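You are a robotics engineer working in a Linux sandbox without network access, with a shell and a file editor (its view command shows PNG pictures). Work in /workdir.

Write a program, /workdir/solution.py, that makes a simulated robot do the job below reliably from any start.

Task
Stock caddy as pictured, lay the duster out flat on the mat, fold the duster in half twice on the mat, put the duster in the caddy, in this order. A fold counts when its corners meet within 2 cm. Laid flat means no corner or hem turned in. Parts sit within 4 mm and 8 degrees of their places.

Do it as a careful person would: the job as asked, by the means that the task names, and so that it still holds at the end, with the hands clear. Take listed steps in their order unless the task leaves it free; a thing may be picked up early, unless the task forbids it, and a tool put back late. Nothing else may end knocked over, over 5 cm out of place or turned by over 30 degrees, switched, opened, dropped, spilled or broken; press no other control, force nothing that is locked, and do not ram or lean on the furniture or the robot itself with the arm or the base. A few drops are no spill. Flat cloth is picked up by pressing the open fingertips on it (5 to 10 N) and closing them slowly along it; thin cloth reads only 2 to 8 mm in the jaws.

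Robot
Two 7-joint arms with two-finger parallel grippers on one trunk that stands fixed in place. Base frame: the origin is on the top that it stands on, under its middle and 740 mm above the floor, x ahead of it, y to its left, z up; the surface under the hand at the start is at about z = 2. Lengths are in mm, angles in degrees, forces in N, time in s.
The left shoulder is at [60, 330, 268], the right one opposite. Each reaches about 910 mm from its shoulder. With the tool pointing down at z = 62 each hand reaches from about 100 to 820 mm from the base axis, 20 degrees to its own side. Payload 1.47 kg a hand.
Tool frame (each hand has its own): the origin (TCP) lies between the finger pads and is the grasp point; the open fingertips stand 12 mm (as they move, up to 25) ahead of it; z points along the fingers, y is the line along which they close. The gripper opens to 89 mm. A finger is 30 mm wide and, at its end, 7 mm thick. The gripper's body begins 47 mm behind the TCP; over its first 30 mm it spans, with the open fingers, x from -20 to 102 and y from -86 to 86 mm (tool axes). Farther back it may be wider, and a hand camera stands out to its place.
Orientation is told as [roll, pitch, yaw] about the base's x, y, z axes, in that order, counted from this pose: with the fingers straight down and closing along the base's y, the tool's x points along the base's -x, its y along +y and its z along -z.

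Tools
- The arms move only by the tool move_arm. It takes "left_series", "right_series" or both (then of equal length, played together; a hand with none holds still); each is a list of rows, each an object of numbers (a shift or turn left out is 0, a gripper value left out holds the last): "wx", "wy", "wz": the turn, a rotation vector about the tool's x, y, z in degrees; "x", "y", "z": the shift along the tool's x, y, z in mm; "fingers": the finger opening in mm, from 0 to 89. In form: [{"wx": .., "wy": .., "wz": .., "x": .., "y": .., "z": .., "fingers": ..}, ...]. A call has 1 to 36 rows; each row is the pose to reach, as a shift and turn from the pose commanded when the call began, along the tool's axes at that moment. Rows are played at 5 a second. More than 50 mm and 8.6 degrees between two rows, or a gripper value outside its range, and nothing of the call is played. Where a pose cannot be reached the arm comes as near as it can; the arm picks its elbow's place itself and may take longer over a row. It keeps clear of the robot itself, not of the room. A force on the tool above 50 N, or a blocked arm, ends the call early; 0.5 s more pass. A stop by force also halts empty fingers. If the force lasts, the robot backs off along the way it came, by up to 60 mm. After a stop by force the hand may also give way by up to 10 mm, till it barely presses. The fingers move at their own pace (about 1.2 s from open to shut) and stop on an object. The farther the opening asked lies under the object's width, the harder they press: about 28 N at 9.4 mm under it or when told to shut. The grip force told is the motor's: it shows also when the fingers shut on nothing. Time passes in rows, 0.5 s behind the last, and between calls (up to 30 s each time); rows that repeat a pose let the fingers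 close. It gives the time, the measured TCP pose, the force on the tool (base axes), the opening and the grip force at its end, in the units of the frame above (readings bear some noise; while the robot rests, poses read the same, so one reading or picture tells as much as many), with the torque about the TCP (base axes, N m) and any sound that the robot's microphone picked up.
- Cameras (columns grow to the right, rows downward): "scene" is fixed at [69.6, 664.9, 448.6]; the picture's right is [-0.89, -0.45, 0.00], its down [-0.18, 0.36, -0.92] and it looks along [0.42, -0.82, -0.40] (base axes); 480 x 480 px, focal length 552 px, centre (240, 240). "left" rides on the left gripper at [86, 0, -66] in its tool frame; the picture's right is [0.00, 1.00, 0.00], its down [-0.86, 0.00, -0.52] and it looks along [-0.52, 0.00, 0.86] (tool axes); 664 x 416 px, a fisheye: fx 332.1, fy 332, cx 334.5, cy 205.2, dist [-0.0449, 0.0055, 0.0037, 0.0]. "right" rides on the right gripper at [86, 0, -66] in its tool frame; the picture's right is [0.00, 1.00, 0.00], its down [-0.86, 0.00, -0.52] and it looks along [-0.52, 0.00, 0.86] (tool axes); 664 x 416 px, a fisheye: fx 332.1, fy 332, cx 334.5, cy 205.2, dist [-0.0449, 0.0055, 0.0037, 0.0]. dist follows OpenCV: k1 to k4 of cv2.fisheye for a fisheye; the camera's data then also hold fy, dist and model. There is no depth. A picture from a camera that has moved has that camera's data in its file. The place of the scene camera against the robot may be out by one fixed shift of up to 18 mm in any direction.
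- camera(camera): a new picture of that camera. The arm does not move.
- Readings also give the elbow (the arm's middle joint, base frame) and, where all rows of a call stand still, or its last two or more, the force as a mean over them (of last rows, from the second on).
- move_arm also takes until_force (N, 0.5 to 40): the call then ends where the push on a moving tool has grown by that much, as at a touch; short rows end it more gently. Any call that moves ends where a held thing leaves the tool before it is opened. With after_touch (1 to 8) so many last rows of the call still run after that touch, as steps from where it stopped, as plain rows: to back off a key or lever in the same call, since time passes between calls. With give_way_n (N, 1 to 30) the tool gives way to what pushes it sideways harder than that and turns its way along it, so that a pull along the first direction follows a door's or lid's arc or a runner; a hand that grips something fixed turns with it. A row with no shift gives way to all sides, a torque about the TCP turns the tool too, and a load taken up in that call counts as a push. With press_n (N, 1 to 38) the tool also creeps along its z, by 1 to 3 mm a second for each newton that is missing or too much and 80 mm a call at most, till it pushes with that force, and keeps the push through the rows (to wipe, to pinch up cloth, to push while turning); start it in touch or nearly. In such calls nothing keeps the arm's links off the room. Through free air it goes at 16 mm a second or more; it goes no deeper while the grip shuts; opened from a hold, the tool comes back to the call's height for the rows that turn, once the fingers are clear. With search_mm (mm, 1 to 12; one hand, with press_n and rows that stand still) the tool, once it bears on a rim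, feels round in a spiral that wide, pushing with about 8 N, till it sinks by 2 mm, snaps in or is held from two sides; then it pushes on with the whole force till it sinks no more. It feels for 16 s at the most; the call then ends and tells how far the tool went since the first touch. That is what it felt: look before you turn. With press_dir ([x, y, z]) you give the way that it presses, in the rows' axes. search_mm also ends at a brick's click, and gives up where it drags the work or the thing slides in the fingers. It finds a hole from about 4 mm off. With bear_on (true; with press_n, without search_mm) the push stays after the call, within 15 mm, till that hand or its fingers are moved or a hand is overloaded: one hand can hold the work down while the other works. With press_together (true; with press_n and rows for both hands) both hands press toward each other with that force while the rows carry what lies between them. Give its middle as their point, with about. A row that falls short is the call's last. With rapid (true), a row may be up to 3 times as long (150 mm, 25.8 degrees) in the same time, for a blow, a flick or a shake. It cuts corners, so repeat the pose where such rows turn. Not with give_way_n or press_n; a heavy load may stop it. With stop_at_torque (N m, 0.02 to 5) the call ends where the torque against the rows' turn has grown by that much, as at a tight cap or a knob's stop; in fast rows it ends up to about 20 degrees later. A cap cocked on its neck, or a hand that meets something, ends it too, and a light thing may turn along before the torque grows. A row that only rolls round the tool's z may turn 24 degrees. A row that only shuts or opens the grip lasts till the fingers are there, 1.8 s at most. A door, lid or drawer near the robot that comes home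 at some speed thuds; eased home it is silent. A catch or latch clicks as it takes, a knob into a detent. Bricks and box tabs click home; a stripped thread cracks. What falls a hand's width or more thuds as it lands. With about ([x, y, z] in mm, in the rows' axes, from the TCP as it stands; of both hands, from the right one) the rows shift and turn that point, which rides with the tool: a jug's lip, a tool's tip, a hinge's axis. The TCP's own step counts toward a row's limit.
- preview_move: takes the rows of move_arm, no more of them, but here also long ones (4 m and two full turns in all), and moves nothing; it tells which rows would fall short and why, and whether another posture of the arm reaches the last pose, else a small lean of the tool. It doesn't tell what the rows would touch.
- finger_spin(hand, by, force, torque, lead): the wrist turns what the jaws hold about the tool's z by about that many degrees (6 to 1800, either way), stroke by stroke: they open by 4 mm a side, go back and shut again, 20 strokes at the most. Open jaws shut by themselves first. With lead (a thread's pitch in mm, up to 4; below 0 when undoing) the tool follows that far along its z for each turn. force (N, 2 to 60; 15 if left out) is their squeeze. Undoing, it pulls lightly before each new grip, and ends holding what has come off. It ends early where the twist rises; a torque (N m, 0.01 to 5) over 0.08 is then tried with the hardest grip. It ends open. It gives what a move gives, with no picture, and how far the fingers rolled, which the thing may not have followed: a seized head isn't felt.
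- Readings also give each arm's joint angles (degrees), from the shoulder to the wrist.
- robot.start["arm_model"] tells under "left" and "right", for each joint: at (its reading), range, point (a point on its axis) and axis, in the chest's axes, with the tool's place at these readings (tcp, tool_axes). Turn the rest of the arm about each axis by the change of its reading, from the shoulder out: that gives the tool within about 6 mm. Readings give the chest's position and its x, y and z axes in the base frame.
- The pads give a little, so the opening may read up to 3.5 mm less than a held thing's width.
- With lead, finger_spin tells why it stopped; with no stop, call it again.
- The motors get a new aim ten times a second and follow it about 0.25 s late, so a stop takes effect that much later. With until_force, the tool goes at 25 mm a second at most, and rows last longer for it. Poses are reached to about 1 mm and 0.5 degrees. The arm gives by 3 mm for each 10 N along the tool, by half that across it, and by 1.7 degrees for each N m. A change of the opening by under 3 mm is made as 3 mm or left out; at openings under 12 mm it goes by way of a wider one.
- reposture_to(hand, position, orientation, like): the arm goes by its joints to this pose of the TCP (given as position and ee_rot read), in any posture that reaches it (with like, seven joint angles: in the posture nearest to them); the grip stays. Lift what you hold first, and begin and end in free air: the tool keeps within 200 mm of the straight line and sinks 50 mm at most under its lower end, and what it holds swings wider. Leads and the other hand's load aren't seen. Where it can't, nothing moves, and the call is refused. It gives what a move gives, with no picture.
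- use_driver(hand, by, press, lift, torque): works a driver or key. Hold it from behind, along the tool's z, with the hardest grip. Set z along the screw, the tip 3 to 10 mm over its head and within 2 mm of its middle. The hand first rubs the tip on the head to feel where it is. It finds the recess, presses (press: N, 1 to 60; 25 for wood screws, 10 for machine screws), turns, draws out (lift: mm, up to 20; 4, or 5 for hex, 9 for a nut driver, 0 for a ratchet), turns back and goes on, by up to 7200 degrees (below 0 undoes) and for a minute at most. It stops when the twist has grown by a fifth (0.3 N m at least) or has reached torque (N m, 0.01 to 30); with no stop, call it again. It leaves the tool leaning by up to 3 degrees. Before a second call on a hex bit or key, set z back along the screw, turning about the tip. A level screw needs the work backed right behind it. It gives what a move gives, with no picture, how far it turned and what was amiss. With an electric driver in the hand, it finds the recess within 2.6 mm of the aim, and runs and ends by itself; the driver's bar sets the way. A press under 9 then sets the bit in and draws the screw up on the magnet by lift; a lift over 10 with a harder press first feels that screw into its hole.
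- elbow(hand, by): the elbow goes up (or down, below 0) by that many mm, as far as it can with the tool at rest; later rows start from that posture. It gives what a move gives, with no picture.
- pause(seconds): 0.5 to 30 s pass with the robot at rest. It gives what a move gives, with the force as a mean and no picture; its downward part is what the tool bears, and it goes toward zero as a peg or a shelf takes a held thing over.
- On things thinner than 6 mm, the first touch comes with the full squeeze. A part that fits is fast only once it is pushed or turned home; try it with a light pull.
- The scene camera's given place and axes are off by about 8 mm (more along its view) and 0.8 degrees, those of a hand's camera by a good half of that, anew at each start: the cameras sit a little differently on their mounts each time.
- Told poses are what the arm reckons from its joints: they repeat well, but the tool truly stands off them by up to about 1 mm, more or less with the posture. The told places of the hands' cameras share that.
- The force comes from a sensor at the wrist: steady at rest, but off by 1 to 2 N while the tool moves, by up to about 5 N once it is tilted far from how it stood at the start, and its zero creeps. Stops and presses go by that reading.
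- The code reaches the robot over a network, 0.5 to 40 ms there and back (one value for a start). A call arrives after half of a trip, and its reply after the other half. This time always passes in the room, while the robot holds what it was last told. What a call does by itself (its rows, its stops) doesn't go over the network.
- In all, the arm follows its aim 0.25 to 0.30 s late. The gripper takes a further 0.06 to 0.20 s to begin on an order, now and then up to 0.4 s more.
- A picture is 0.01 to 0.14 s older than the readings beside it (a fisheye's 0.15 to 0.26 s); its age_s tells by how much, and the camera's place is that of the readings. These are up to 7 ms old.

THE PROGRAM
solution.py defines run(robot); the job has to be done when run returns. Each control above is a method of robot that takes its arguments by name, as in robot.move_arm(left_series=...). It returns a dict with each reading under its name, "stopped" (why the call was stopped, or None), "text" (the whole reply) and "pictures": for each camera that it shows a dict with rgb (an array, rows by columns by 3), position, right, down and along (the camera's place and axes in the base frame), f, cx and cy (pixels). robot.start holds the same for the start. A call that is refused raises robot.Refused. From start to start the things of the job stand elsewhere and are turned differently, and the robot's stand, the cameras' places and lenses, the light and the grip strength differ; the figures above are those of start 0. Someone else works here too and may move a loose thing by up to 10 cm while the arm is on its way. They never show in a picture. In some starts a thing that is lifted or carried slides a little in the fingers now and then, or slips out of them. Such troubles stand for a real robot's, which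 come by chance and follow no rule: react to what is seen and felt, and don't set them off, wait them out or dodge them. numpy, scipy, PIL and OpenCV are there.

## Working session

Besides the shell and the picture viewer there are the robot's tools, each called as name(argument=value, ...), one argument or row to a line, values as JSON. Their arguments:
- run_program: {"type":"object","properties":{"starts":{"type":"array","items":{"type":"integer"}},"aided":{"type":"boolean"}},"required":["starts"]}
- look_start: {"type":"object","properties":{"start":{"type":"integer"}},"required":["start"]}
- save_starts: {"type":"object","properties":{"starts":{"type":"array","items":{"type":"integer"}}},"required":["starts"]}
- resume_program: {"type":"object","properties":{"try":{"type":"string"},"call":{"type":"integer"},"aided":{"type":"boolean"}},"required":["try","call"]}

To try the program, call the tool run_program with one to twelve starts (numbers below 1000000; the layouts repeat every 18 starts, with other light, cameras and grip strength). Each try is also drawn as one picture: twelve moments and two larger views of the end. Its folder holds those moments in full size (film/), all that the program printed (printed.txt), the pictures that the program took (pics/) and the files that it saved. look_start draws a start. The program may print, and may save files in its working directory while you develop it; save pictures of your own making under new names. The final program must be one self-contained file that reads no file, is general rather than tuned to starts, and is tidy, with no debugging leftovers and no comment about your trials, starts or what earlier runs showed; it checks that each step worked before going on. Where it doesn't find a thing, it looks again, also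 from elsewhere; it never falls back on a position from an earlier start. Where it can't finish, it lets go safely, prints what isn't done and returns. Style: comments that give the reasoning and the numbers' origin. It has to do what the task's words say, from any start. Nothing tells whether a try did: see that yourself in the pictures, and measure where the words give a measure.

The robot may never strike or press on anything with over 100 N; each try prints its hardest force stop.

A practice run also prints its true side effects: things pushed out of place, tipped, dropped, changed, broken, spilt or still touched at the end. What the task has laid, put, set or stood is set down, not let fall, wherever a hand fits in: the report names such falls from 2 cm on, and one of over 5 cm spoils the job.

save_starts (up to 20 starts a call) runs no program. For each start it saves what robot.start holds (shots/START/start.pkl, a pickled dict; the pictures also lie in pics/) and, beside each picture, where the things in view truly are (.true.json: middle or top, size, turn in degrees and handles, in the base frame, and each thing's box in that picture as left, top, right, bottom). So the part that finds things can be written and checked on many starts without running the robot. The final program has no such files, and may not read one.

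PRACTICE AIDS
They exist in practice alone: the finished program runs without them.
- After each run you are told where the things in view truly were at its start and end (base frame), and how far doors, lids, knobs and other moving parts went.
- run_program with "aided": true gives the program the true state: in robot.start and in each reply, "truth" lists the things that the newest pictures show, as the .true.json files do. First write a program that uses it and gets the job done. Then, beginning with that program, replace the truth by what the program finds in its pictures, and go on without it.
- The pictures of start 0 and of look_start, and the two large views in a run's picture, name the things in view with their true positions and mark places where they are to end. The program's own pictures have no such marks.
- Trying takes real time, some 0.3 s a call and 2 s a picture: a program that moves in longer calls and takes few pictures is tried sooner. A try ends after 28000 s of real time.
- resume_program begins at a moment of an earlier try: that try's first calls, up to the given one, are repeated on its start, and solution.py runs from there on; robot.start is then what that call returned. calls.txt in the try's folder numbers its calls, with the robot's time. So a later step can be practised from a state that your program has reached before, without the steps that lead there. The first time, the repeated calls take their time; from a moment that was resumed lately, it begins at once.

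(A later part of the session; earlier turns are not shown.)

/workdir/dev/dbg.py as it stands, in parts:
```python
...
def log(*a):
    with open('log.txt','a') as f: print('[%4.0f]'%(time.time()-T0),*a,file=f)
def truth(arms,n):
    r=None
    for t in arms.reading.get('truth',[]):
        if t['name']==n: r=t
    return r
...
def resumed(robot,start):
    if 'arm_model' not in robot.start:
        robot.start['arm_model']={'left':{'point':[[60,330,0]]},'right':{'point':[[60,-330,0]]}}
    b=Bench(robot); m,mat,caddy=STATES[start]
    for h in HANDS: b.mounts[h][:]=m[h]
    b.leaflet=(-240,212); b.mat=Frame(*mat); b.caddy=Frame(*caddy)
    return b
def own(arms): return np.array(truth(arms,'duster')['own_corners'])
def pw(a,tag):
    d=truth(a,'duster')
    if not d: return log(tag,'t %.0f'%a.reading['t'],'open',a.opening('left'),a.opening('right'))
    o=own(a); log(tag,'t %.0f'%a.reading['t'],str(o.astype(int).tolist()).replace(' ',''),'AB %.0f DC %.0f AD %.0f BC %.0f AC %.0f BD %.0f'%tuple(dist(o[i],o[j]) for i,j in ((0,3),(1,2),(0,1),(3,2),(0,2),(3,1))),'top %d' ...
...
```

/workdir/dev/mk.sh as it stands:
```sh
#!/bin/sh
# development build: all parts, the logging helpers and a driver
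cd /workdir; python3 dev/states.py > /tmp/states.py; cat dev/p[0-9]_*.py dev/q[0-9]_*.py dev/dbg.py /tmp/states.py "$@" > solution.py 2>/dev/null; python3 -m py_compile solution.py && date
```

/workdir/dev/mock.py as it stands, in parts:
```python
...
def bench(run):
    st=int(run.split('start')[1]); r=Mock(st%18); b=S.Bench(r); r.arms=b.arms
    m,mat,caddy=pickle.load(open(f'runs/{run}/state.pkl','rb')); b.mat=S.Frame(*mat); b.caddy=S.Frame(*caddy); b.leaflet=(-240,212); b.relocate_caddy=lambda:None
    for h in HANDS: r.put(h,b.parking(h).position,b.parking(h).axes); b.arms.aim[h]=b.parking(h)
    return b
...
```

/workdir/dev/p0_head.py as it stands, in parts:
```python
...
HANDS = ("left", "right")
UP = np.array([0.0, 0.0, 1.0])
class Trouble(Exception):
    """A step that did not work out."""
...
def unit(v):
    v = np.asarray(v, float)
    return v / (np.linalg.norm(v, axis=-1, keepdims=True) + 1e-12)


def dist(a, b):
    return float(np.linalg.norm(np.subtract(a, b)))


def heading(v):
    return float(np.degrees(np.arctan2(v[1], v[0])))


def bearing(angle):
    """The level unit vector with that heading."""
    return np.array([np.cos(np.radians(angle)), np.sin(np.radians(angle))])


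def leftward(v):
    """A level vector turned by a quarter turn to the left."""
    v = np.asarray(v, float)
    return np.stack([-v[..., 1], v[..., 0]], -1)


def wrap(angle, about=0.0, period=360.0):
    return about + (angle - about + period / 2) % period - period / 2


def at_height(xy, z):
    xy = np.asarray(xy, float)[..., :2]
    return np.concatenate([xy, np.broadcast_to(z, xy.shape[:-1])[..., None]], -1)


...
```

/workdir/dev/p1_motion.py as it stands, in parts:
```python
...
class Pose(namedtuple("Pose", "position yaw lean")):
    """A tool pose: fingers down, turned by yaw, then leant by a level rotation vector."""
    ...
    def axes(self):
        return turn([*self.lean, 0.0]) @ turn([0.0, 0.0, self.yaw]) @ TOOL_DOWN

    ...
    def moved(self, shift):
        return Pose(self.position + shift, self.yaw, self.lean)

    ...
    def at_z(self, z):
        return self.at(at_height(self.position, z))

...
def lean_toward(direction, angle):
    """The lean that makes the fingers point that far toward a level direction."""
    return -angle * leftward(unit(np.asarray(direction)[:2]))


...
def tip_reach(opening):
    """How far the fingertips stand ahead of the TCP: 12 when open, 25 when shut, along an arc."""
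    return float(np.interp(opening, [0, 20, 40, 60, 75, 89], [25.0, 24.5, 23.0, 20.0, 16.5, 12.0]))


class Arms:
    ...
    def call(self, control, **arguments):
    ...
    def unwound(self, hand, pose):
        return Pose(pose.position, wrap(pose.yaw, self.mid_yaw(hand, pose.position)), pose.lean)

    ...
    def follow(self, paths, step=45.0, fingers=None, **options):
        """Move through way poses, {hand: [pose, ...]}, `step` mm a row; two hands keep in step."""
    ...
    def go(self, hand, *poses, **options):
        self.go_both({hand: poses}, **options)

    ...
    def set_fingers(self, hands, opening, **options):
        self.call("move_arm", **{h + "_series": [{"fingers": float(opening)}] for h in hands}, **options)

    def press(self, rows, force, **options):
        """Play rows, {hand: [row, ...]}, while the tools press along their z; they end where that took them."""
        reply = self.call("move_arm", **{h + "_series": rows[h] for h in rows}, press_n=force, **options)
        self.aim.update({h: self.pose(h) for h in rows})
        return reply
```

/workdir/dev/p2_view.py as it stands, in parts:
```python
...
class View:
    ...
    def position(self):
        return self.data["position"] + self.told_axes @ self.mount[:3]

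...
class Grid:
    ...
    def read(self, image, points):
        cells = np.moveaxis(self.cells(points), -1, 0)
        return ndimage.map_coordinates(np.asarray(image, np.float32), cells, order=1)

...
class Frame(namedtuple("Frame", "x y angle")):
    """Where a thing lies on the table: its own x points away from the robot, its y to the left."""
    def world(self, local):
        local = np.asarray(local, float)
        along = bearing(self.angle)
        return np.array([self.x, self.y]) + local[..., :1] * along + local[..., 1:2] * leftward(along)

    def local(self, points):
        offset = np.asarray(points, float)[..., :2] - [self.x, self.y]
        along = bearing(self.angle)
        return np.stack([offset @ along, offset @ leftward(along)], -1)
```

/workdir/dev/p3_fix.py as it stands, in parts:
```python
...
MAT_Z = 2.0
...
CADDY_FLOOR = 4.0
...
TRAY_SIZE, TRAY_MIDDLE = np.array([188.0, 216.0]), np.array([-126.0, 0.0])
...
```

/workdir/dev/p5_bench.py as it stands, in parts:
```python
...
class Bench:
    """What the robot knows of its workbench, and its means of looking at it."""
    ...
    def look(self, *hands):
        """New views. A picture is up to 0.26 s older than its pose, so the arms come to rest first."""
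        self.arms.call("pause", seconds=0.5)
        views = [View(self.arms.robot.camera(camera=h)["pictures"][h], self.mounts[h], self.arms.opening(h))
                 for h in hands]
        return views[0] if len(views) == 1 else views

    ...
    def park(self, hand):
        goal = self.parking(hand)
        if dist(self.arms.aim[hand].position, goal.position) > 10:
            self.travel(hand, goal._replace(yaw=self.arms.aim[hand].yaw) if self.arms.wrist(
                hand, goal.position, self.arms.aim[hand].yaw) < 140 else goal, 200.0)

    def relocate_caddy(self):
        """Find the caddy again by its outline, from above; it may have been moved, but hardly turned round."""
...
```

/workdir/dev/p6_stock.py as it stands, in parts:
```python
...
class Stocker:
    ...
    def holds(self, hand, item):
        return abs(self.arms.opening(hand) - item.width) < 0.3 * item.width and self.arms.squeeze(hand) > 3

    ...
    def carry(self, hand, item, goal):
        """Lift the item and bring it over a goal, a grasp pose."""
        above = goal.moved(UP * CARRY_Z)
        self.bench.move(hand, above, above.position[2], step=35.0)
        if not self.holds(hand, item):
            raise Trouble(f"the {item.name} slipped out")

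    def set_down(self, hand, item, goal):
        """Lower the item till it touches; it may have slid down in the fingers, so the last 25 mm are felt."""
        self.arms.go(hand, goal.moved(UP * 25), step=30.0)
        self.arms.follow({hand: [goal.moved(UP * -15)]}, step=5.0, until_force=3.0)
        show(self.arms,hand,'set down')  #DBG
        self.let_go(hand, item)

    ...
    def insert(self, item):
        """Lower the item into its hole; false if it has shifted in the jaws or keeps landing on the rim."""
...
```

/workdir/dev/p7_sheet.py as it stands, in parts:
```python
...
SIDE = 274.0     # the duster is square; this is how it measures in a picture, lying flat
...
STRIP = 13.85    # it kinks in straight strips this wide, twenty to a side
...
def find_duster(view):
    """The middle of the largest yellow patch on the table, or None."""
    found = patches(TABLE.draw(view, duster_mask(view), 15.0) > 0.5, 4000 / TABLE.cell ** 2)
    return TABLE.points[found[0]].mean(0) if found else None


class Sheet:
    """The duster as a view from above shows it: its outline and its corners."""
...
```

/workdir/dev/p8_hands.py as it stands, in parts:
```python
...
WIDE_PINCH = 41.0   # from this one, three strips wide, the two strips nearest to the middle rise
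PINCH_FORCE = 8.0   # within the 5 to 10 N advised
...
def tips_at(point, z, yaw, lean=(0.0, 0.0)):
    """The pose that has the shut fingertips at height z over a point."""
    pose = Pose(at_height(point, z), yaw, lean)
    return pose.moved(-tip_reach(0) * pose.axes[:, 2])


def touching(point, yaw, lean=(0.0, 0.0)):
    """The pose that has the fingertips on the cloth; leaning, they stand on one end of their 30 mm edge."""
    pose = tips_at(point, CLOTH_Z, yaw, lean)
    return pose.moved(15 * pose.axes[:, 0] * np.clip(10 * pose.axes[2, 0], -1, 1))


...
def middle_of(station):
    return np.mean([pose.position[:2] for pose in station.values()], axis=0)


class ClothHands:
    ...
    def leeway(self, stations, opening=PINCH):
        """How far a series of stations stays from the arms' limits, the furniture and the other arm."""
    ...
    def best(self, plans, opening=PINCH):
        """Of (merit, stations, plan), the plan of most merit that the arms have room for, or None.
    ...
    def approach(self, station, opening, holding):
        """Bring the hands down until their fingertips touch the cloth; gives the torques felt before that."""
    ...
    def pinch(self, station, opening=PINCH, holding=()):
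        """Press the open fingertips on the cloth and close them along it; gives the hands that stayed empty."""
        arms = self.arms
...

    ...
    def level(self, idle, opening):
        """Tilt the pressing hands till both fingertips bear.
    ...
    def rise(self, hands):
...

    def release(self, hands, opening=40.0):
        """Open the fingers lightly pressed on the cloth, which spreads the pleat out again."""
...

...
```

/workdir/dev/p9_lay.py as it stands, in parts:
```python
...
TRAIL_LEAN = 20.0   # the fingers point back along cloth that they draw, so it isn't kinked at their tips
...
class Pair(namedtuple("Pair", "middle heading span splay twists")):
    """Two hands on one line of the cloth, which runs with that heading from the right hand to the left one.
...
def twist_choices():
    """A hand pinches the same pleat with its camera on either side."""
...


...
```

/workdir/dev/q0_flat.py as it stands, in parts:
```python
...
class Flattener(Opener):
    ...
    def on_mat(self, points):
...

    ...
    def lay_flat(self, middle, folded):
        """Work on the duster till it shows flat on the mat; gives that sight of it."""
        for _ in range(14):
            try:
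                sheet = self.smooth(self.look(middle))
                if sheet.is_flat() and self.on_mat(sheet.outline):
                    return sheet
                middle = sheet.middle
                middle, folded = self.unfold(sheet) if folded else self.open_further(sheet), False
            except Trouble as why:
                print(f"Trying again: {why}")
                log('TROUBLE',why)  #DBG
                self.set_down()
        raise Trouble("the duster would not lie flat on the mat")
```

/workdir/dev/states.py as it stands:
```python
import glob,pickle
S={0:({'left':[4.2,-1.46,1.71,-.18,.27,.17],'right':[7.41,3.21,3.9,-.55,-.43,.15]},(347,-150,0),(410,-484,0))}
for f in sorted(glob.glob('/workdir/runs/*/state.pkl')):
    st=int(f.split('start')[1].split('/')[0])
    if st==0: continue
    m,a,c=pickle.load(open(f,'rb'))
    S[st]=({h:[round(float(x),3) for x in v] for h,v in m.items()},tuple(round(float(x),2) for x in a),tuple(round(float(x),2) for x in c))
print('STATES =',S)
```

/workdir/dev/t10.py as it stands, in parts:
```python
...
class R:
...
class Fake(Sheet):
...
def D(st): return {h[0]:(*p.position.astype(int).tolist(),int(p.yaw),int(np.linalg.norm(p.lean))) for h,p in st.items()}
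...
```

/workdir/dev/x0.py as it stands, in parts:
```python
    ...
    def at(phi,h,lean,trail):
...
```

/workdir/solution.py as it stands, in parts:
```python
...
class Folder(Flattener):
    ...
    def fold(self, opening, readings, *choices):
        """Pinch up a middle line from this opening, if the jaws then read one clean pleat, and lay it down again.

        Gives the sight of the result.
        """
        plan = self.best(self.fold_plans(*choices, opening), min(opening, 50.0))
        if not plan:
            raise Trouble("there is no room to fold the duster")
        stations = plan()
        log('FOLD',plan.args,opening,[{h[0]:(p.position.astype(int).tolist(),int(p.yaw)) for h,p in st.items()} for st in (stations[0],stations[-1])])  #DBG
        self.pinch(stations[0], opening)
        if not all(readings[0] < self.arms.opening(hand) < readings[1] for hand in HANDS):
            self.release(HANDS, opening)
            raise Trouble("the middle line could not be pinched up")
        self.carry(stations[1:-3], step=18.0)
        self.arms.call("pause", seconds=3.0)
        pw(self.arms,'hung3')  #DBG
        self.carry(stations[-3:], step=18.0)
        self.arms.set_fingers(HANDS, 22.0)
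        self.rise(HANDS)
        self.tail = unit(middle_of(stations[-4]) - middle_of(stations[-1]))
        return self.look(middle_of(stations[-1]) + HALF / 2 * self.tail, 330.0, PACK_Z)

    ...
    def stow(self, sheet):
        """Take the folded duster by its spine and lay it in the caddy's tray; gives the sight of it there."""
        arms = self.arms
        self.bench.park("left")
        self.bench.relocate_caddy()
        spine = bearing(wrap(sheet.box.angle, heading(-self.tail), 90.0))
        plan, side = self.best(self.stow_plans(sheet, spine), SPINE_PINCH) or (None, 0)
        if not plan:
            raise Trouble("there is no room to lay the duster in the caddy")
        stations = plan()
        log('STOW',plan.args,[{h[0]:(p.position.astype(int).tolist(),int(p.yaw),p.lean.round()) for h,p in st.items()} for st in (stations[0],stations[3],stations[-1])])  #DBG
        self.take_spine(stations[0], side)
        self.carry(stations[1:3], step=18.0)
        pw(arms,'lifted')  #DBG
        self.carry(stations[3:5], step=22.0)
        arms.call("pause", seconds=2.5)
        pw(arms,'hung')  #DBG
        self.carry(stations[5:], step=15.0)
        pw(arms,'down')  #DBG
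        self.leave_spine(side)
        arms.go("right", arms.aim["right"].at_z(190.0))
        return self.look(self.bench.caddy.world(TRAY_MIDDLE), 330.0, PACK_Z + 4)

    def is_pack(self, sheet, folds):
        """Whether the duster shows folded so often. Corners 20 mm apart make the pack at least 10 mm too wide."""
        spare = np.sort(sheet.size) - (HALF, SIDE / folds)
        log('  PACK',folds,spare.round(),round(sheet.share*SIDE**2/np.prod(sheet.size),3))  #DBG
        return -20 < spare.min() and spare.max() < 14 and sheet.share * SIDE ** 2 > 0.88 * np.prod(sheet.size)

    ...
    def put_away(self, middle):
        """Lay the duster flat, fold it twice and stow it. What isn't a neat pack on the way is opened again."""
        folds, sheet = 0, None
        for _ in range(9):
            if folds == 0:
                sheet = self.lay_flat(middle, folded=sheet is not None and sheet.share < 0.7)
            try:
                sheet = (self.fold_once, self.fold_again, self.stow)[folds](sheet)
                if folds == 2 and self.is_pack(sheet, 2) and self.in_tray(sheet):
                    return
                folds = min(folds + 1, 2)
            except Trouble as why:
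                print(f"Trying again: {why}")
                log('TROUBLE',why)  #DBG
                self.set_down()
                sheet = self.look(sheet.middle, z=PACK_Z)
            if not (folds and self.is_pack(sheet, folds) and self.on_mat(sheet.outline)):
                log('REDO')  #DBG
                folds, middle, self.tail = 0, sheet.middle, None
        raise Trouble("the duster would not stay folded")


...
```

```bash
cd /workdir; cp dev/q1_fold.py dev/old_q1_fold.txt; cat > dev/q1_fold.py <<'EOF'
# ---------------------------------------------------------------------------------------------
# Folding the duster and putting it away
# ---------------------------------------------------------------------------------------------

HALF = SIDE / 2
PACK_Z = 8.0        # the height of the folded duster's outline
LAYER = 0.95        # the thickness of the cloth
# The first fold's crease is the spine. To take it, one fingertip pins all layers a little more than two strips
# inside it, and the other sweeps in over the mat and stands those strips up.
SPINE_PINCH, PIN_DEPTH = 44.0, 34.0
FINGER_END = 7.0
SWING_ARM = HALF - 20  # the second fold takes the spine this far from its middle, with the whole fingertip on it
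STOW_ASIDE = 27.0      # held so much nearer to its corners than to its fold, a pack hangs with the corners together


def pinned(pin, yaw, spine, opening, drop):
    """The pose that has the inner fingertip on a point, and the outer one `drop` lower, toward `spine`."""
    pose = Pose(pin, yaw, lean_toward(-spine, min(np.degrees(np.arcsin(drop / (opening + FINGER_END))), 13.0)))
    outward = pose.axes[:, 1] * np.sign(pose.axes[:2, 1] @ spine)
    return pose.moved(opening / 2 * outward - tip_reach(opening) * pose.axes[:, 2])


class Folder(Flattener):
    """Folds the duster and lays it in the caddy's tray."""

    def __init__(self, bench):
        super().__init__(bench)
        self.longer_end = None  # after the first fold: toward the end at which the lower layer sticks out

    def fold_plans(self, sheet):
        """Ways to lift the line between the near half and the far one, and lay it down as the pack's far edge."""
        mat = self.bench.mat
        ends = (sheet.quad[[0, 1]] + sheet.quad[[3, 2]]) / 2
        line, forward, hang = ends[1] - ends[0], bearing(mat.angle), HALF - STRIP

        def stations(inset, twists, place, drag, lean):
            pair = Pair(ends.mean(0), heading(line), np.linalg.norm(line) - 2 * inset, 0, twists)
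            laid = pair._replace(middle=mat.world(place), heading=wrap(mat.angle + 90, pair.heading))
            # The hands go forward faster than down, which sweeps the hems back and draws the layers straight.
            path = (hang + drag + 10, hang + 27), (hang + drag, hang + 8), (drag / 3 + 18, 24), (0, 9)
            return [pair.touching(), pair.at(hang + 20), *(
                laid.at(MAT_Z + z, -to_go * forward, lean_toward(-forward, lean)) for to_go, z in path)]

        for inset, twists, place, drag, lean in product((18, 30, 42), twist_choices(), product(
                (125, 110), (6, 24)), (60, 40, 20), (TRAIL_LEAN, 10)):
            plan = partial(stations, inset, twists, place, drag, lean)
            yield lean / 20 + drag / 60 - inset / 24 + (place[0] - place[1]) / 100, plan, plan

    def fold_once(self, sheet):
        """Lifted along its middle line, the duster hangs corner to corner; so it is laid down again."""
        plan = self.best(self.fold_plans(sheet), WIDE_PINCH)
        if not plan:
            raise Trouble("there is no room to fold the duster")
        stations = plan()
        # The cloth is never quite square. Its far half ends up below, shifted toward the longer diagonal's end.
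        self.longer_end = np.array([0.0, np.sign(dist(*sheet.quad[[1, 3]]) - dist(*sheet.quad[[0, 2]]) + 1e-6)])
        log('FOLD',plan.args,self.longer_end,[{h[0]:(p.position.astype(int).tolist(),int(p.yaw)) for h,p in st.items()} for st in (stations[0],stations[-1])])  #DBG
        self.pinch(stations[0], WIDE_PINCH)
        if not all(1.4 < self.arms.opening(hand) < 3.6 for hand in HANDS):  # one clean pleat reads 2 to 3 mm
            self.release(HANDS, WIDE_PINCH)
            raise Trouble("the middle line could not be pinched up")
        self.carry(stations[1:3], step=18.0)
        self.arms.call("pause", seconds=2.0)
        pw(self.arms,'hung')  #DBG
        self.carry(stations[3:], step=15.0)
        self.arms.set_fingers(HANDS, 22.0)
        self.rise(HANDS)
        self.tail = -bearing(self.bench.mat.angle)
        return self.look(middle_of(stations[-1]) + 55 * self.tail, 330.0, PACK_Z)

    def spine_of(self, sheet):
        """The direction in which the spine faces, and its middle."""
        spine = bearing(wrap(sheet.box.angle, heading(-self.tail), 90.0))
        centre = sheet.box.world((0, 0))
        return spine, centre + ((sheet.outline - centre) @ spine).max() * spine

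    def spine_grip(self, sheet, point, side, layers):
        """The pose from which the right hand takes the spine near a point, with its camera on that side."""
        spine, _ = self.spine_of(sheet)
        offsets = sheet.outline - point
        edge = (offsets[np.abs(offsets @ leftward(spine)) < 15] @ spine).max()
        pin = at_height(point + (edge - PIN_DEPTH) * spine, MAT_Z + layers * LAYER)
        return self.arms.unwound("right", pinned(pin, heading(spine) + 90 * side, spine, SPINE_PINCH, layers * LAYER))

    def take_spine(self, grip, spine, layers):
        """The hand leans more as it closes: were the outer fingertip to rise, it would ride over the lower layers."""
        arms = self.arms
        self.level(self.approach({"right": grip}, SPINE_PINCH, ()), SPINE_PINCH)
        now = arms.aim["right"]
        outward = now.axes[:, 1] * np.sign(now.axes[:2, 1] @ spine)
        pin = now.position - SPINE_PINCH / 2 * outward + tip_reach(SPINE_PINCH) * now.axes[:, 2]
        # It skims the mat by 0.4 mm, so that the inner one bears the push.
        drop = np.clip(-outward[2] * (SPINE_PINCH + FINGER_END) - layers * LAYER, -0.3, 1.7) + layers * LAYER - 0.4
        openings = [SPINE_PINCH, *np.arange(SPINE_PINCH, 11, -3), 6, 0, 0, 0]
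        rows = [arms.rows("right", [pinned(pin - 0.01 * k * UP, now.yaw, spine, opening, drop)], opening)[0]
                for k, opening in enumerate(openings)]
        arms.press({"right": rows}, PINCH_FORCE)
        arms.follow({"right": [arms.aim["right"].moved(UP * z) for z in (2, 4, 6)]}, fingers=0)
        pw(arms,'spine drop %.1f'%drop)  #DBG
        if not self.holds("right", 0.85 * LAYER * layers):
            self.let_go()
            raise Trouble("the fingers missed the spine")

    def let_go(self):
        self.arms.set_fingers(["right"], 22.0)
        self.rise(["right"])
        pw(self.arms,'let go')  #DBG

    def swing_plans(self, sheet):
        """Ways to lead one end of the spine round its middle to the other end.

        The hand passes over the pack's open side, low enough for the half that stays to lie still, and turns
        half round, so that the half it leads rolls over. Only the spine holds both layers, hence this way.
        """
        spine, middle = self.spine_of(sheet)
        radius = np.hypot(SWING_ARM, 2 * STRIP)

        def stations(end, side, trail):
            along = end * leftward(spine)
            grip = self.spine_grip(sheet, middle + SWING_ARM * along, side, 2)
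            poses = [grip]
            for angle, z, outward_lean, share in ((18, 35, 5, 0), (35, 60, 10, 0.6), (55, 60, 10, 1), (72, 55, 10, 1),
                                                  (90, 50, 10, 1), (110, 48, 10, 1), (128, 48, 10, 1), (142, 48, 10, 1)):
                ray = bearing(heading(along) + end * angle)
                poses.append(tips_at(middle + np.sqrt(radius ** 2 - z ** 2) * ray, z,
                                     grip.yaw + end * np.interp(angle, (14, 157), (0, 180)),
                                     lean_toward(ray, outward_lean) + lean_toward(-end * leftward(ray), share * trail)))
            # The end comes down toward the spine, with its cloth trailing. Lower than 14 mm it drags the other half.
            for inside, z in ((SWING_IN + 26, 45), (SWING_IN + 14, 28), (SWING_IN + 4, 14)):
                poses.append(tips_at(middle - np.sqrt(SWING_OUT ** 2 - z ** 2) * along - inside * spine, z,
                                     grip.yaw + end * 180, lean_toward(-spine, TRAIL_LEAN)))
            return [{"right": pose} for pose in poses]

        # The lower layer goes round the outside of the new fold, which uses up what it has to spare at its end.
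        for end, side, trail in product((1, -1), (1, -1), (15, 5)):
            plan = partial(stations, end, side, trail)
            yield 2 * end * leftward(spine) @ self.longer_end + trail / 20, plan, plan

    def fold_again(self, sheet):
        plan = self.best(self.swing_plans(sheet), SPINE_PINCH)
        if not plan:
            raise Trouble("there is no room to fold the duster again")
        stations, (spine, middle) = plan(), self.spine_of(sheet)
        log('SWING',plan.args,[{h[0]:(p.position.astype(int).tolist(),int(p.yaw)) for h,p in st.items()} for st in (stations[0],stations[-1])])  #DBG
        self.take_spine(stations[0]["right"], spine, 2)
        self.carry(stations[1:-3], step=14.0)
        self.carry(stations[-3:], step=6.0)
        self.let_go()
        self.corner_end = unit((middle_of(stations[-1]) - middle) @ leftward(spine) * leftward(spine))
        return self.look(middle + HALF / 2 * (self.corner_end - spine), 260.0, PACK_Z)

    def stow_plans(self, sheet):
        """Ways to take the pack by its spine and draw it down into the tray, along the tray's length."""
        spine, middle = self.spine_of(sheet)
        aside = STOW_ASIDE * np.sign(self.corner_end @ leftward(spine))
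        tray, hang = self.bench.caddy.world(TRAY_MIDDLE), HALF - PIN_DEPTH

        def stations(side, way, lean, x, spare):
            grip = self.spine_grip(sheet, middle + aside * leftward(spine), side, 4)
            forward = bearing(self.bench.caddy.angle + 90 * way)
            yaw = grip.yaw + wrap(heading(forward) - heading(spine))
            # The spine ends near the tray's wall, which leaves the most way to draw the layers straight.
            end = tray + (x, 0) + aside * leftward(forward) + (TRAY_SIZE[1] / 2 - spare - PIN_DEPTH) * forward
            lift = grip.moved(at_height(-60 * spine, hang + 20))
            path = ((hang + 40, hang + 45), (hang + 28, hang + 3), (48, 24), (24, 12), (0, 10))
            # On the way it hangs above the tallest item.
            return [{"right": pose} for pose in (grip, lift, lift.at_z(270.0), tips_at(tray, 245.0, yaw), *(
                tips_at(end - to_go * forward, CADDY_FLOOR + z, yaw, lean_toward(-forward, lean)) for to_go, z in path))]

        for side, way, lean, x, spare in product((1, -1), (1, -1), (15, 5), (0, -10, 10), (14, 28)):
            plan = partial(stations, side, way, lean, x, spare)
            yield lean / 30 - abs(x) / 40 - spare / 30, plan, plan

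    def stow(self, sheet):
        """Take the folded duster by its spine and lay it in the caddy's tray; gives the sight of it there."""
        arms = self.arms
        self.bench.park("left")
        self.bench.relocate_caddy()
        plan = self.best(self.stow_plans(sheet), SPINE_PINCH)
        if not plan:
            raise Trouble("there is no room to lay the duster in the caddy")
        stations = plan()
        log('STOW',plan.args,[{h[0]:(p.position.astype(int).tolist(),int(p.yaw),p.lean.round()) for h,p in st.items()} for st in (stations[0],stations[3],stations[-1])])  #DBG
        self.take_spine(stations[0]["right"], self.spine_of(sheet)[0], 4)
        self.carry(stations[1:3], step=18.0)
        pw(arms,'lifted')  #DBG
        self.carry(stations[3:5], step=22.0)
        arms.call("pause", seconds=2.0)
        pw(arms,'hung')  #DBG
        self.carry(stations[5:7], step=15.0)
        pw(arms,'low')  #DBG
        self.carry(stations[7:], step=10.0)
        self.let_go()
        arms.go("right", arms.aim["right"].at_z(190.0))
        return self.look(self.bench.caddy.world(TRAY_MIDDLE), 300.0, PACK_Z + 2)

    def is_pack(self, sheet, folds):
        """Whether the duster shows folded so often. Corners 20 mm apart make the pack at least 10 mm too wide."""
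        spare = np.sort(sheet.size) - (HALF, SIDE / folds)
        log('  PACK',folds,spare.round(),round(sheet.share*SIDE**2/np.prod(sheet.size),3),sheet.blunt.round(),spread(self.arms))  #DBG
        return -20 < spare.min() and spare.max() < 14 and sheet.share * SIDE ** 2 > 0.88 * np.prod(sheet.size)

    def in_tray(self, sheet):
        return (np.abs(self.bench.caddy.local(sheet.outline) - TRAY_MIDDLE) < TRAY_SIZE / 2 + 2).all()

    def put_away(self, middle):
        """Lay the duster flat, fold it twice and stow it. What isn't a neat pack on the way is opened again."""
        folds, sheet = 0, None
        for _ in range(9):
            if folds == 0:
                sheet = self.lay_flat(middle, folded=sheet is not None and sheet.share < 0.7)
            try:
                sheet = (self.fold_once, self.fold_again, self.stow)[folds](sheet)
                if folds == 2 and self.is_pack(sheet, 2) and self.in_tray(sheet):
                    return
                folds = min(folds + 1, 2)
            except Trouble as why:
                print(f"Trying again: {why}")
                log('TROUBLE',why)  #DBG
                self.set_down()
                sheet = self.look(sheet.middle, z=PACK_Z)
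            if not (folds and self.is_pack(sheet, folds) and self.on_mat(sheet.outline)):
                log('REDO')  #DBG
                folds, middle, self.tail = 0, sheet.middle, None
        raise Trouble("the duster would not stay folded")


SWING_IN, SWING_OUT = 17.0, 122.0
EOF
cat >> dev/dbg.py <<'EOF'
def spread(a):
    if not truth(a,'duster'): return ''
    o=own(a); return 'SPREAD %.0f xy %.0f'%(max(dist(p,q) for p in o for q in o),max(dist(p[:2],q[:2]) for p in o for q in o))
EOF
cat > dev/x7.py <<'EOF'
def drive(robot):
    b=resumed(robot,11); b.leaflet=(-240,196); f=Folder(b); a=b.arms
    v=b.look('left'); s=Sheet(v,find_duster(v),PACK_Z); pw(a,'start')
    f.tail=np.array([0.,-1]); f.longer_end=np.array([1.,0])
    s=f.fold_again(s); f.is_pack(s,2)
    s=f.stow(s); f.is_pack(s,2); log(f.in_tray(s))
EOF
cat > dev/t21.py <<'EOF'
import sys; sys.path.insert(0,'dev')
from t10 import *
for mat in ((347,-150),(347,-250),(297,-200),(297,-250),(247,-200)):
    b=Bench(R(0)); b.leaflet=(-240,212); b.mat=Frame(*mat,0); b.caddy=Frame(mat[0]+67,mat[1]-325,0); f=Folder(b); print('MAT',mat)
    def T(name,plans,o):
        t=time.time(); pl=f.best(plans,o)
        print(' ',name,pl and (pl.args,D(pl()[0]),D(pl()[-1]),'room %.0f'%f.leeway(pl(),o)),'%.1fs'%(time.time()-t)); return pl
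    pl=T('fold',f.fold_plans(Fake(f.place())),41.)
    if not pl: continue
    f.tail=np.array([-1.,0]); c=middle_of(pl()[-1])+(-52,0)
    for e in (1,-1):
        f.longer_end=np.array([0.,e]); pl=T('swing %d'%e,f.swing_plans(Fake(c,0,(137,274))),44.)
        f.corner_end=np.array([0.,-e]); T(' stow',f.stow_plans(Fake(c+(0,-68*e),0,(137,137))),44.)
EOF
cat dev/lib.py | head -20; python3 dev/t21.py
```

```text
import glob,json,sys,os
_d=os.path.dirname(os.path.abspath(__file__))
for _f in sorted(glob.glob(_d+'/[pq][0-9]_*.py')): exec(compile(open(_f).read(),_f,'exec'))
def loadpic(png):
    c=json.load(open(png[:-4]+'.json')); c['rgb']=cv2.imread(png)[:,:,::-1].copy()
    for k in('position','right','down','along'): c[k]=np.array(c[k],float)
    return c
def u8(im): return (np.clip(im,0,1)*255).astype(np.uint8)
def save(name,ims,nc=2):
    H=max(i.shape[0] for i in ims); W=max(i.shape[1] for i in ims)
    M=np.zeros((H*-(-len(ims)//nc),W*nc,3),np.uint8)
    for k,i in enumerate(ims): M[k//nc*H:k//nc*H+i.shape[0],k%nc*W:k%nc*W+i.shape[1]]=i
    cv2.imwrite(name,M[:,:,::-1])
np.set_printoptions(precision=2,suppress=True,linewidth=200)
def log(*a): print(*a)
MOUNTS={'left':np.array([4.2,-1.46,1.71,-.18,.27,.17]),'right':np.array([7.41,3.21,3.9,-.55,-.43,.15])}
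def topdown(png,c,half=220,cell=0.8,z=3,mount=None):
    v=View(loadpic(png),MOUNTS['left' if 'left' in png else 'right'] if mount is None else mount)
    g=Grid(np.array(c[:2])-half,np.array(c[:2])+half,cell)
    return u8(g.draw(v,v.rgb,z)).copy(),g,v
MAT (347, -150)
  fold ((18, {'left': 180.0, 'right': 180.0}, (110, 6), 60, 20.0), {'l': (353, -25, 28, 270, 0), 'r': (353, -263, 28, 270, 0)}, {'l': (465, -25, 34, 270, 19), 'r': (465, -263, 34, 270, 19)}, 'room 16') 0.5s
  swing 1 ((1, 1, 15), {'r': (470, -27, 25, -270, 2)}, {'r': (469, -265, 37, -90, 19)}, 'room 21') 0.0s
   stow ((-1, -1, 5, -10, 28), {'r': (471, -239, 26, -90, 4)}, {'r': (251, -523, 38, -180, 4)}, 'room 20') 0.6s
  swing -1 ((-1, -1, 15), {'r': (470, -261, 25, -90, 2)}, {'r': (469, -22, 37, -270, 19)}, 'room 21') 0.0s
   stow ((1, 1, 5, 10, 14), {'r': (471, -49, 26, -270, 4)}, {'r': (271, -412, 38, -180, 4)}, 'room 6') 0.6s
MAT (347, -250)
  fold ((18, {'left': 180.0, 'right': 180.0}, (125, 6), 60, 20.0), {'l': (353, -125, 28, 270, 0), 'r': (353, -363, 28, 270, 0)}, {'l': (480, -125, 34, 270, 19), 'r': (480, -363, 34, 270, 19)}, 'room 11') 1.2s
  swing 1 ((1, 1, 15), {'r': (485, -127, 25, -270, 2)}, {'r': (484, -365, 37, -90, 19)}, 'room 7') 0.1s
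   stow ((1, -1, 5, 0, 28), {'r': (486, -339, 26, -270, 4)}, {'r': (261, -623, 38, -360, 4)}, 'room 17') 0.8s
  swing -1 ((-1, -1, 15), {'r': (485, -361, 25, -89, 2)}, {'r': (484, -122, 37, -270, 19)}, 'room 7') 0.1s
   stow ((1, 1, 5, 0, 28), {'r': (486, -149, 26, -270, 4)}, {'r': (261, -526, 38, -180, 4)}, 'room 16') 1.0s
MAT (297, -200)
  fold ((18, {'left': 180.0, 'right': 180.0}, (125, 6), 60, 20.0), {'l': (306, -71, 28, 270, 0), 'r': (306, -309, 28, 270, 0)}, {'l': (430, -75, 34, 270, 19), 'r': (430, -313, 34, 270, 19)}, 'room 9') 1.4s
  swing 1 ((1, 1, 15), {'r': (435, -77, 25, -270, 2)}, {'r': (434, -315, 37, -90, 19)}, 'room 7') 0.1s
   stow ((-1, -1, 5, 0, 28), {'r': (436, -289, 26, -90, 4)}, {'r': (211, -573, 38, -180, 4)}, 'room 16') 0.8s
  swing -1 ((-1, -1, 15), {'r': (435, -311, 25, -90, 2)}, {'r': (434, -72, 37, -270, 19)}, 'room 7') 0.1s
   stow ((1, -1, 15, 0, 14), {'r': (436, -99, 26, -270, 4)}, {'r': (265, -591, 38, -360, 14)}, 'room 8') 0.6s
MAT (297, -250)
  fold ((18, {'left': 0.0, 'right': 0.0}, (110, 24), 60, 20.0), {'l': (303, -125, 28, 90, 0), 'r': (303, -363, 28, 90, 0)}, {'l': (415, -107, 34, 90, 19), 'r': (415, -345, 34, 90, 19)}, 'room 14') 1.2s
  swing 1 ((1, 1, 15), {'r': (420, -109, 25, -270, 2)}, {'r': (419, -347, 37, -90, 19)}, 'room 21') 0.0s
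   stow ((1, -1, 5, 0, 28), {'r': (421, -321, 26, -270, 4)}, {'r': (211, -623, 38, -360, 4)}, 'room 20') 0.6s
  swing -1 ((-1, -1, 15), {'r': (420, -343, 25, -90, 2)}, {'r': (419, -104, 37, -270, 19)}, 'room 21') 0.0s
   stow ((1, -1, 5, 0, 28), {'r': (421, -131, 26, -270, 4)}, {'r': (265, -623, 38, -360, 4)}, 'room 20') 0.6s
MAT (247, -200)
  fold ((18, {'left': 180.0, 'right': 180.0}, (125, 6), 40, 20.0), {'l': (271, -57, 28, 270, 0), 'r': (271, -295, 28, 270, 0)}, {'l': (380, -75, 34, 270, 19), 'r': (380, -313, 34, 270, 19)}, 'room 3') 1.8s
  swing 1 ((1, 1, 15), {'r': (385, -77, 25, -270, 2)}, {'r': (384, -315, 37, -90, 19)}, 'room 7') 0.1s
   stow ((1, -1, 15, 10, 14), {'r': (386, -289, 26, -270, 4)}, {'r': (171, -591, 38, -360, 14)}, 'room 7') 0.4s
  swing -1 ((-1, -1, 15), {'r': (385, -311, 25, -89, 2)}, {'r': (384, -72, 37, -270, 19)}, 'room 7') 0.1s
   stow ((1, -1, 15, 0, 14), {'r': (386, -99, 26, -270, 4)}, {'r': (215, -591, 38, -360, 14)}, 'room 7') 0.6s
```

```bash
cd /workdir; python3 - <<'EOF'
p='dev/q1_fold.py'; s=open(p).read()
s=s.replace("(125, 110), (6, 24))","(110, 125), (6, 24))").replace("(place[0] - place[1]) / 100","-sum(place) / 50").replace("/ 24 + -sum","/ 24 - sum")
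s=s.replace("plan = self.best(self.stow_plans(sheet), SPINE_PINCH)","plan = self.best(self.stow_plans(sheet), LET_GO)")
s=s.replace("self.arms.set_fingers(HANDS, 22.0)","self.arms.set_fingers(HANDS, LET_GO)").replace('self.arms.set_fingers(["right"], 22.0)','self.arms.set_fingers(["right"], LET_GO)')
s=s.replace("FINGER_END = 7.0\n","FINGER_END = 7.0\nLET_GO = 22.0       # fingers that open no wider than this don't push the layers about\n")
open(p,'w').write(s)
EOF
sed -i 's/(137,137))),44.)/(137,137))),22.)/' dev/t21.py; python3 dev/t21.py | cut -c1-200 | grep -v swing; sh dev/mk.sh dev/x7.py
```

```text
MAT (347, -150)
  fold ((18, {'left': 180.0, 'right': 180.0}, (110, 6), 60, 20.0), {'l': (353, -25, 28, 270, 0), 'r': (353, -263, 28, 270, 0)}, {'l': (465, -25, 34, 270, 19), 'r': (465, -263, 34, 270, 19)}, 'room 16'
   stow ((-1, -1, 5, -10, 14), {'r': (471, -239, 26, -90, 4)}, {'r': (251, -537, 38, -180, 4)}, 'room 19') 0.5s
   stow ((1, 1, 5, 10, 14), {'r': (471, -49, 26, -270, 4)}, {'r': (271, -412, 38, -180, 4)}, 'room 6') 0.6s
MAT (347, -250)
  fold ((18, {'left': 0.0, 'right': 0.0}, (110, 24), 60, 20.0), {'l': (353, -125, 28, 90, 0), 'r': (353, -363, 28, 90, 0)}, {'l': (465, -107, 34, 90, 19), 'r': (465, -345, 34, 90, 19)}, 'room 14') 0.8
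   stow ((1, -1, 5, 0, 14), {'r': (471, -321, 26, -270, 4)}, {'r': (261, -637, 38, -360, 4)}, 'room 19') 0.3s
   stow ((1, -1, 5, 0, 14), {'r': (471, -131, 26, -270, 4)}, {'r': (315, -637, 38, -360, 4)}, 'room 18') 0.4s
MAT (297, -200)
  fold ((18, {'left': 180.0, 'right': 180.0}, (110, 6), 60, 20.0), {'l': (306, -71, 28, 270, 0), 'r': (306, -309, 28, 270, 0)}, {'l': (415, -75, 34, 270, 19), 'r': (415, -313, 34, 270, 19)}, 'room 7')
   stow ((-1, -1, 5, -10, 14), {'r': (421, -289, 26, -90, 4)}, {'r': (201, -587, 38, -180, 4)}, 'room 19') 0.5s
   stow ((1, -1, 15, 0, 14), {'r': (421, -99, 26, -270, 4)}, {'r': (265, -591, 38, -360, 14)}, 'room 11') 0.5s
MAT (297, -250)
  fold ((18, {'left': 0.0, 'right': 0.0}, (110, 24), 60, 20.0), {'l': (303, -125, 28, 90, 0), 'r': (303, -363, 28, 90, 0)}, {'l': (415, -107, 34, 90, 19), 'r': (415, -345, 34, 90, 19)}, 'room 14') 0.7
   stow ((1, -1, 5, 0, 14), {'r': (421, -321, 26, -270, 4)}, {'r': (211, -637, 38, -360, 4)}, 'room 19') 0.3s
   stow ((1, -1, 5, 0, 14), {'r': (421, -131, 26, -270, 4)}, {'r': (265, -637, 38, -360, 4)}, 'room 19') 0.2s
MAT (247, -200)
  fold ((18, {'left': 180.0, 'right': 180.0}, (125, 6), 40, 20.0), {'l': (271, -57, 28, 270, 0), 'r': (271, -295, 28, 270, 0)}, {'l': (380, -75, 34, 270, 19), 'r': (380, -313, 34, 270, 19)}, 'room 3')
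   stow ((1, -1, 15, 10, 14), {'r': (386, -289, 26, -270, 4)}, {'r': (171, -591, 38, -360, 14)}, 'room 7') 0.5s
   stow ((1, -1, 15, 0, 14), {'r': (386, -99, 26, -270, 4)}, {'r': (215, -591, 38, -360, 14)}, 'room 7') 0.7s
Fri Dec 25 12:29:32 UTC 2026
```

resume_program(
  try="062_start11",
  call=297,
  aided=true,
)

```text
start 11: the program ran to its end; ended at 674 s after 46 calls; force stops 0; side effects: none; picture: runs/074_start11/film.png
truly, at the start (base frame, mm): screen spray middle [361.0, 156.0, 58.0], turned 170.0 degrees; swab tube middle [501.0, 218.0, 45.0], turned -132.0 degrees; air blower middle [475.0, 103.0, 54.0], turned -172.0 degrees; keyboard brush middle [462.0, 329.0, 48.0], turned 70.0 degrees; putty pot middle [610.0, 136.0, 30.0], turned -42.0 degrees; duster middle [212.0, 166.0, 19.0], its own corners [[318.0, 201.0, 17.0], [274.0, 137.0, 19.0], [102.0, 106.0, 1.0], [194.0, 235.0, 1.0]], 24% lying open; mat top [347.0, -150.0, 2.0], turned -90.0 degrees; caddy top [288.0, -475.0, 4.0], turned -90.0 degrees; leaflet middle [637.0, -175.0, 133.0], turned -89.0 degrees; red t-shirt middle [348.0, 587.0, 30.0], its own corners (two of the hem, then the upper outer ends) [[313.0, 598.0, 2.0], [323.0, 656.0, 2.0], [304.0, 619.0, 23.0], [383.0, 587.0, 2.0]], the middle of its top edge [381.0, 651.0, 2.0], 21% lying open
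truly, at the end (base frame, mm): screen spray middle [415.0, -386.0, 62.0], turned 140.0 degrees; swab tube middle [415.0, -428.0, 49.0], turned -161.0 degrees; air blower middle [414.0, -478.0, 58.0], turned 158.0 degrees; keyboard brush middle [415.0, -526.0, 52.0], turned 41.0 degrees; putty pot middle [414.0, -568.0, 34.0], turned -95.0 degrees; duster middle [299.0, -466.0, 13.0], its own corners [[228.0, -514.0, 11.0], [246.0, -520.0, 12.0], [223.0, -538.0, 5.0], [265.0, -517.0, 16.0]], 26% lying open; mat top [347.0, -150.0, 2.0], turned -90.0 degrees; caddy top [288.0, -475.0, 4.0], turned -90.0 degrees; caddy middle [317.0, -475.0, 15.0], turned -90.0 degrees; black plug middle [339.0, -779.0, 6.0], turned -90.0 degrees; black video lead middle [264.0, -825.0, 3.0]; black plug middle [339.0, -871.0, 6.0], turned -90.0 degrees
```

```bash
cd /workdir; M=5 sh dev/xs.sh
```

```text
runs/074_start11
clock 12:29:50
start t 577 [[202,-138,7],[211,-137,7],[485,-134,6],[476,-137,4]] AB 274 DC 274 AD 9 BC 10 AC 283 BD 265 top 18 0.5 open 88.9 21.6
SWING (-1, -1, 15) [{'r': ([460, -16, 25], 0)}, {'r': ([222, -17, 37], -180)}]
  level r1.1 r0.7 r-0.2
spine drop 2.3 t 602 [[211,-124,8],[219,-125,7],[490,-135,5],[479,-131,5]] AB 268 DC 271 AD 8 BC 12 AC 279 BD 260 top 25 0.46 open 88.9 3.2
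let go t 614 [[209,-121,2],[219,-125,2],[205,-145,2],[244,-125,8]] AB 36 DC 24 AD 11 BC 44 AC 24 BD 26 top 34 0.28 open 88.9 22.0
LOOK 0.26 t 623 [[209,-121,2],[219,-125,2],[205,-145,2],[244,-125,8]] AB 36 DC 24 AD 11 BC 44 AC 24 BD 26 top 34 0.28 open 88.9 22.0
    False [138. 142. 129. 132.] [ 7. 14. 21.  8.] 21.3 SSSS [271. -66.   3.] [145. 150.] [0.4, 0.5, 1.4, 1.9, 4.6]
  PACK 2 [ 8. 13.] 0.899 [ 7. 14. 21.  8.] SPREAD 44 xy 44
relocate [ 1.93  0.77 -0.04]
STOW (1, 1, 5, 10, 14) [{'r': ([240, -2, 26], -177, array([-4., -0.]))}, {'r': ([289, -474, 270], -180, array([0., 0.]))}, {'r': ([272, -412, 38], -180, array([-5.,  0.])
  level r-0.6 r-0.5 r0.2
spine drop 3.8 t 650 [[212,-124,2],[222,-127,2],[210,-148,2],[248,-126,8]] AB 37 DC 24 AD 10 BC 44 AC 24 BD 27 top 33 0.24 open 88.9 4.0
lifted t 654 [[191,-79,145],[205,-31,131],[188,-84,129],[231,-73,143]] AB 40 DC 56 AD 52 BC 47 AC 17 BD 51 top 260 0.09 open 88.9 3.6
hung t 662 [[220,-567,55],[239,-518,39],[216,-574,39],[259,-566,53]] AB 39 DC 61 AD 55 BC 46 AC 18 BD 54 top 170 0.09 open 88.9 3.6
low t 665 [[230,-532,8],[243,-521,5],[227,-572,5],[264,-554,11]] AB 41 DC 53 AD 17 BC 42 AC 40 BD 40 top 51 0.22 open 88.9 3.6
let go t 668 [[228,-514,11],[246,-520,11],[223,-538,5],[265,-517,16]] AB 37 DC 30 AD 19 BC 48 AC 25 BD 20 top 37 0.26 open 88.9 21.6
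LOOK 0.26 t 674 [[228,-514,11],[246,-520,12],[223,-538,5],[265,-517,16]] AB 37 DC 30 AD 19 BC 48 AC 25 BD 20 top 37 0.26 open 88.9 88.9
    False [136. 135. 129. 141.] [ 3. 10.  9.  7.] 8.3 SSSS [ 295. -470.   -1.] [144. 141.] [0.6, 0.7, 1.3, 1.4]
  PACK 2 [4. 7.] 0.951 [ 3. 10.  9.  7.] SPREAD 48 xy 47
True
```

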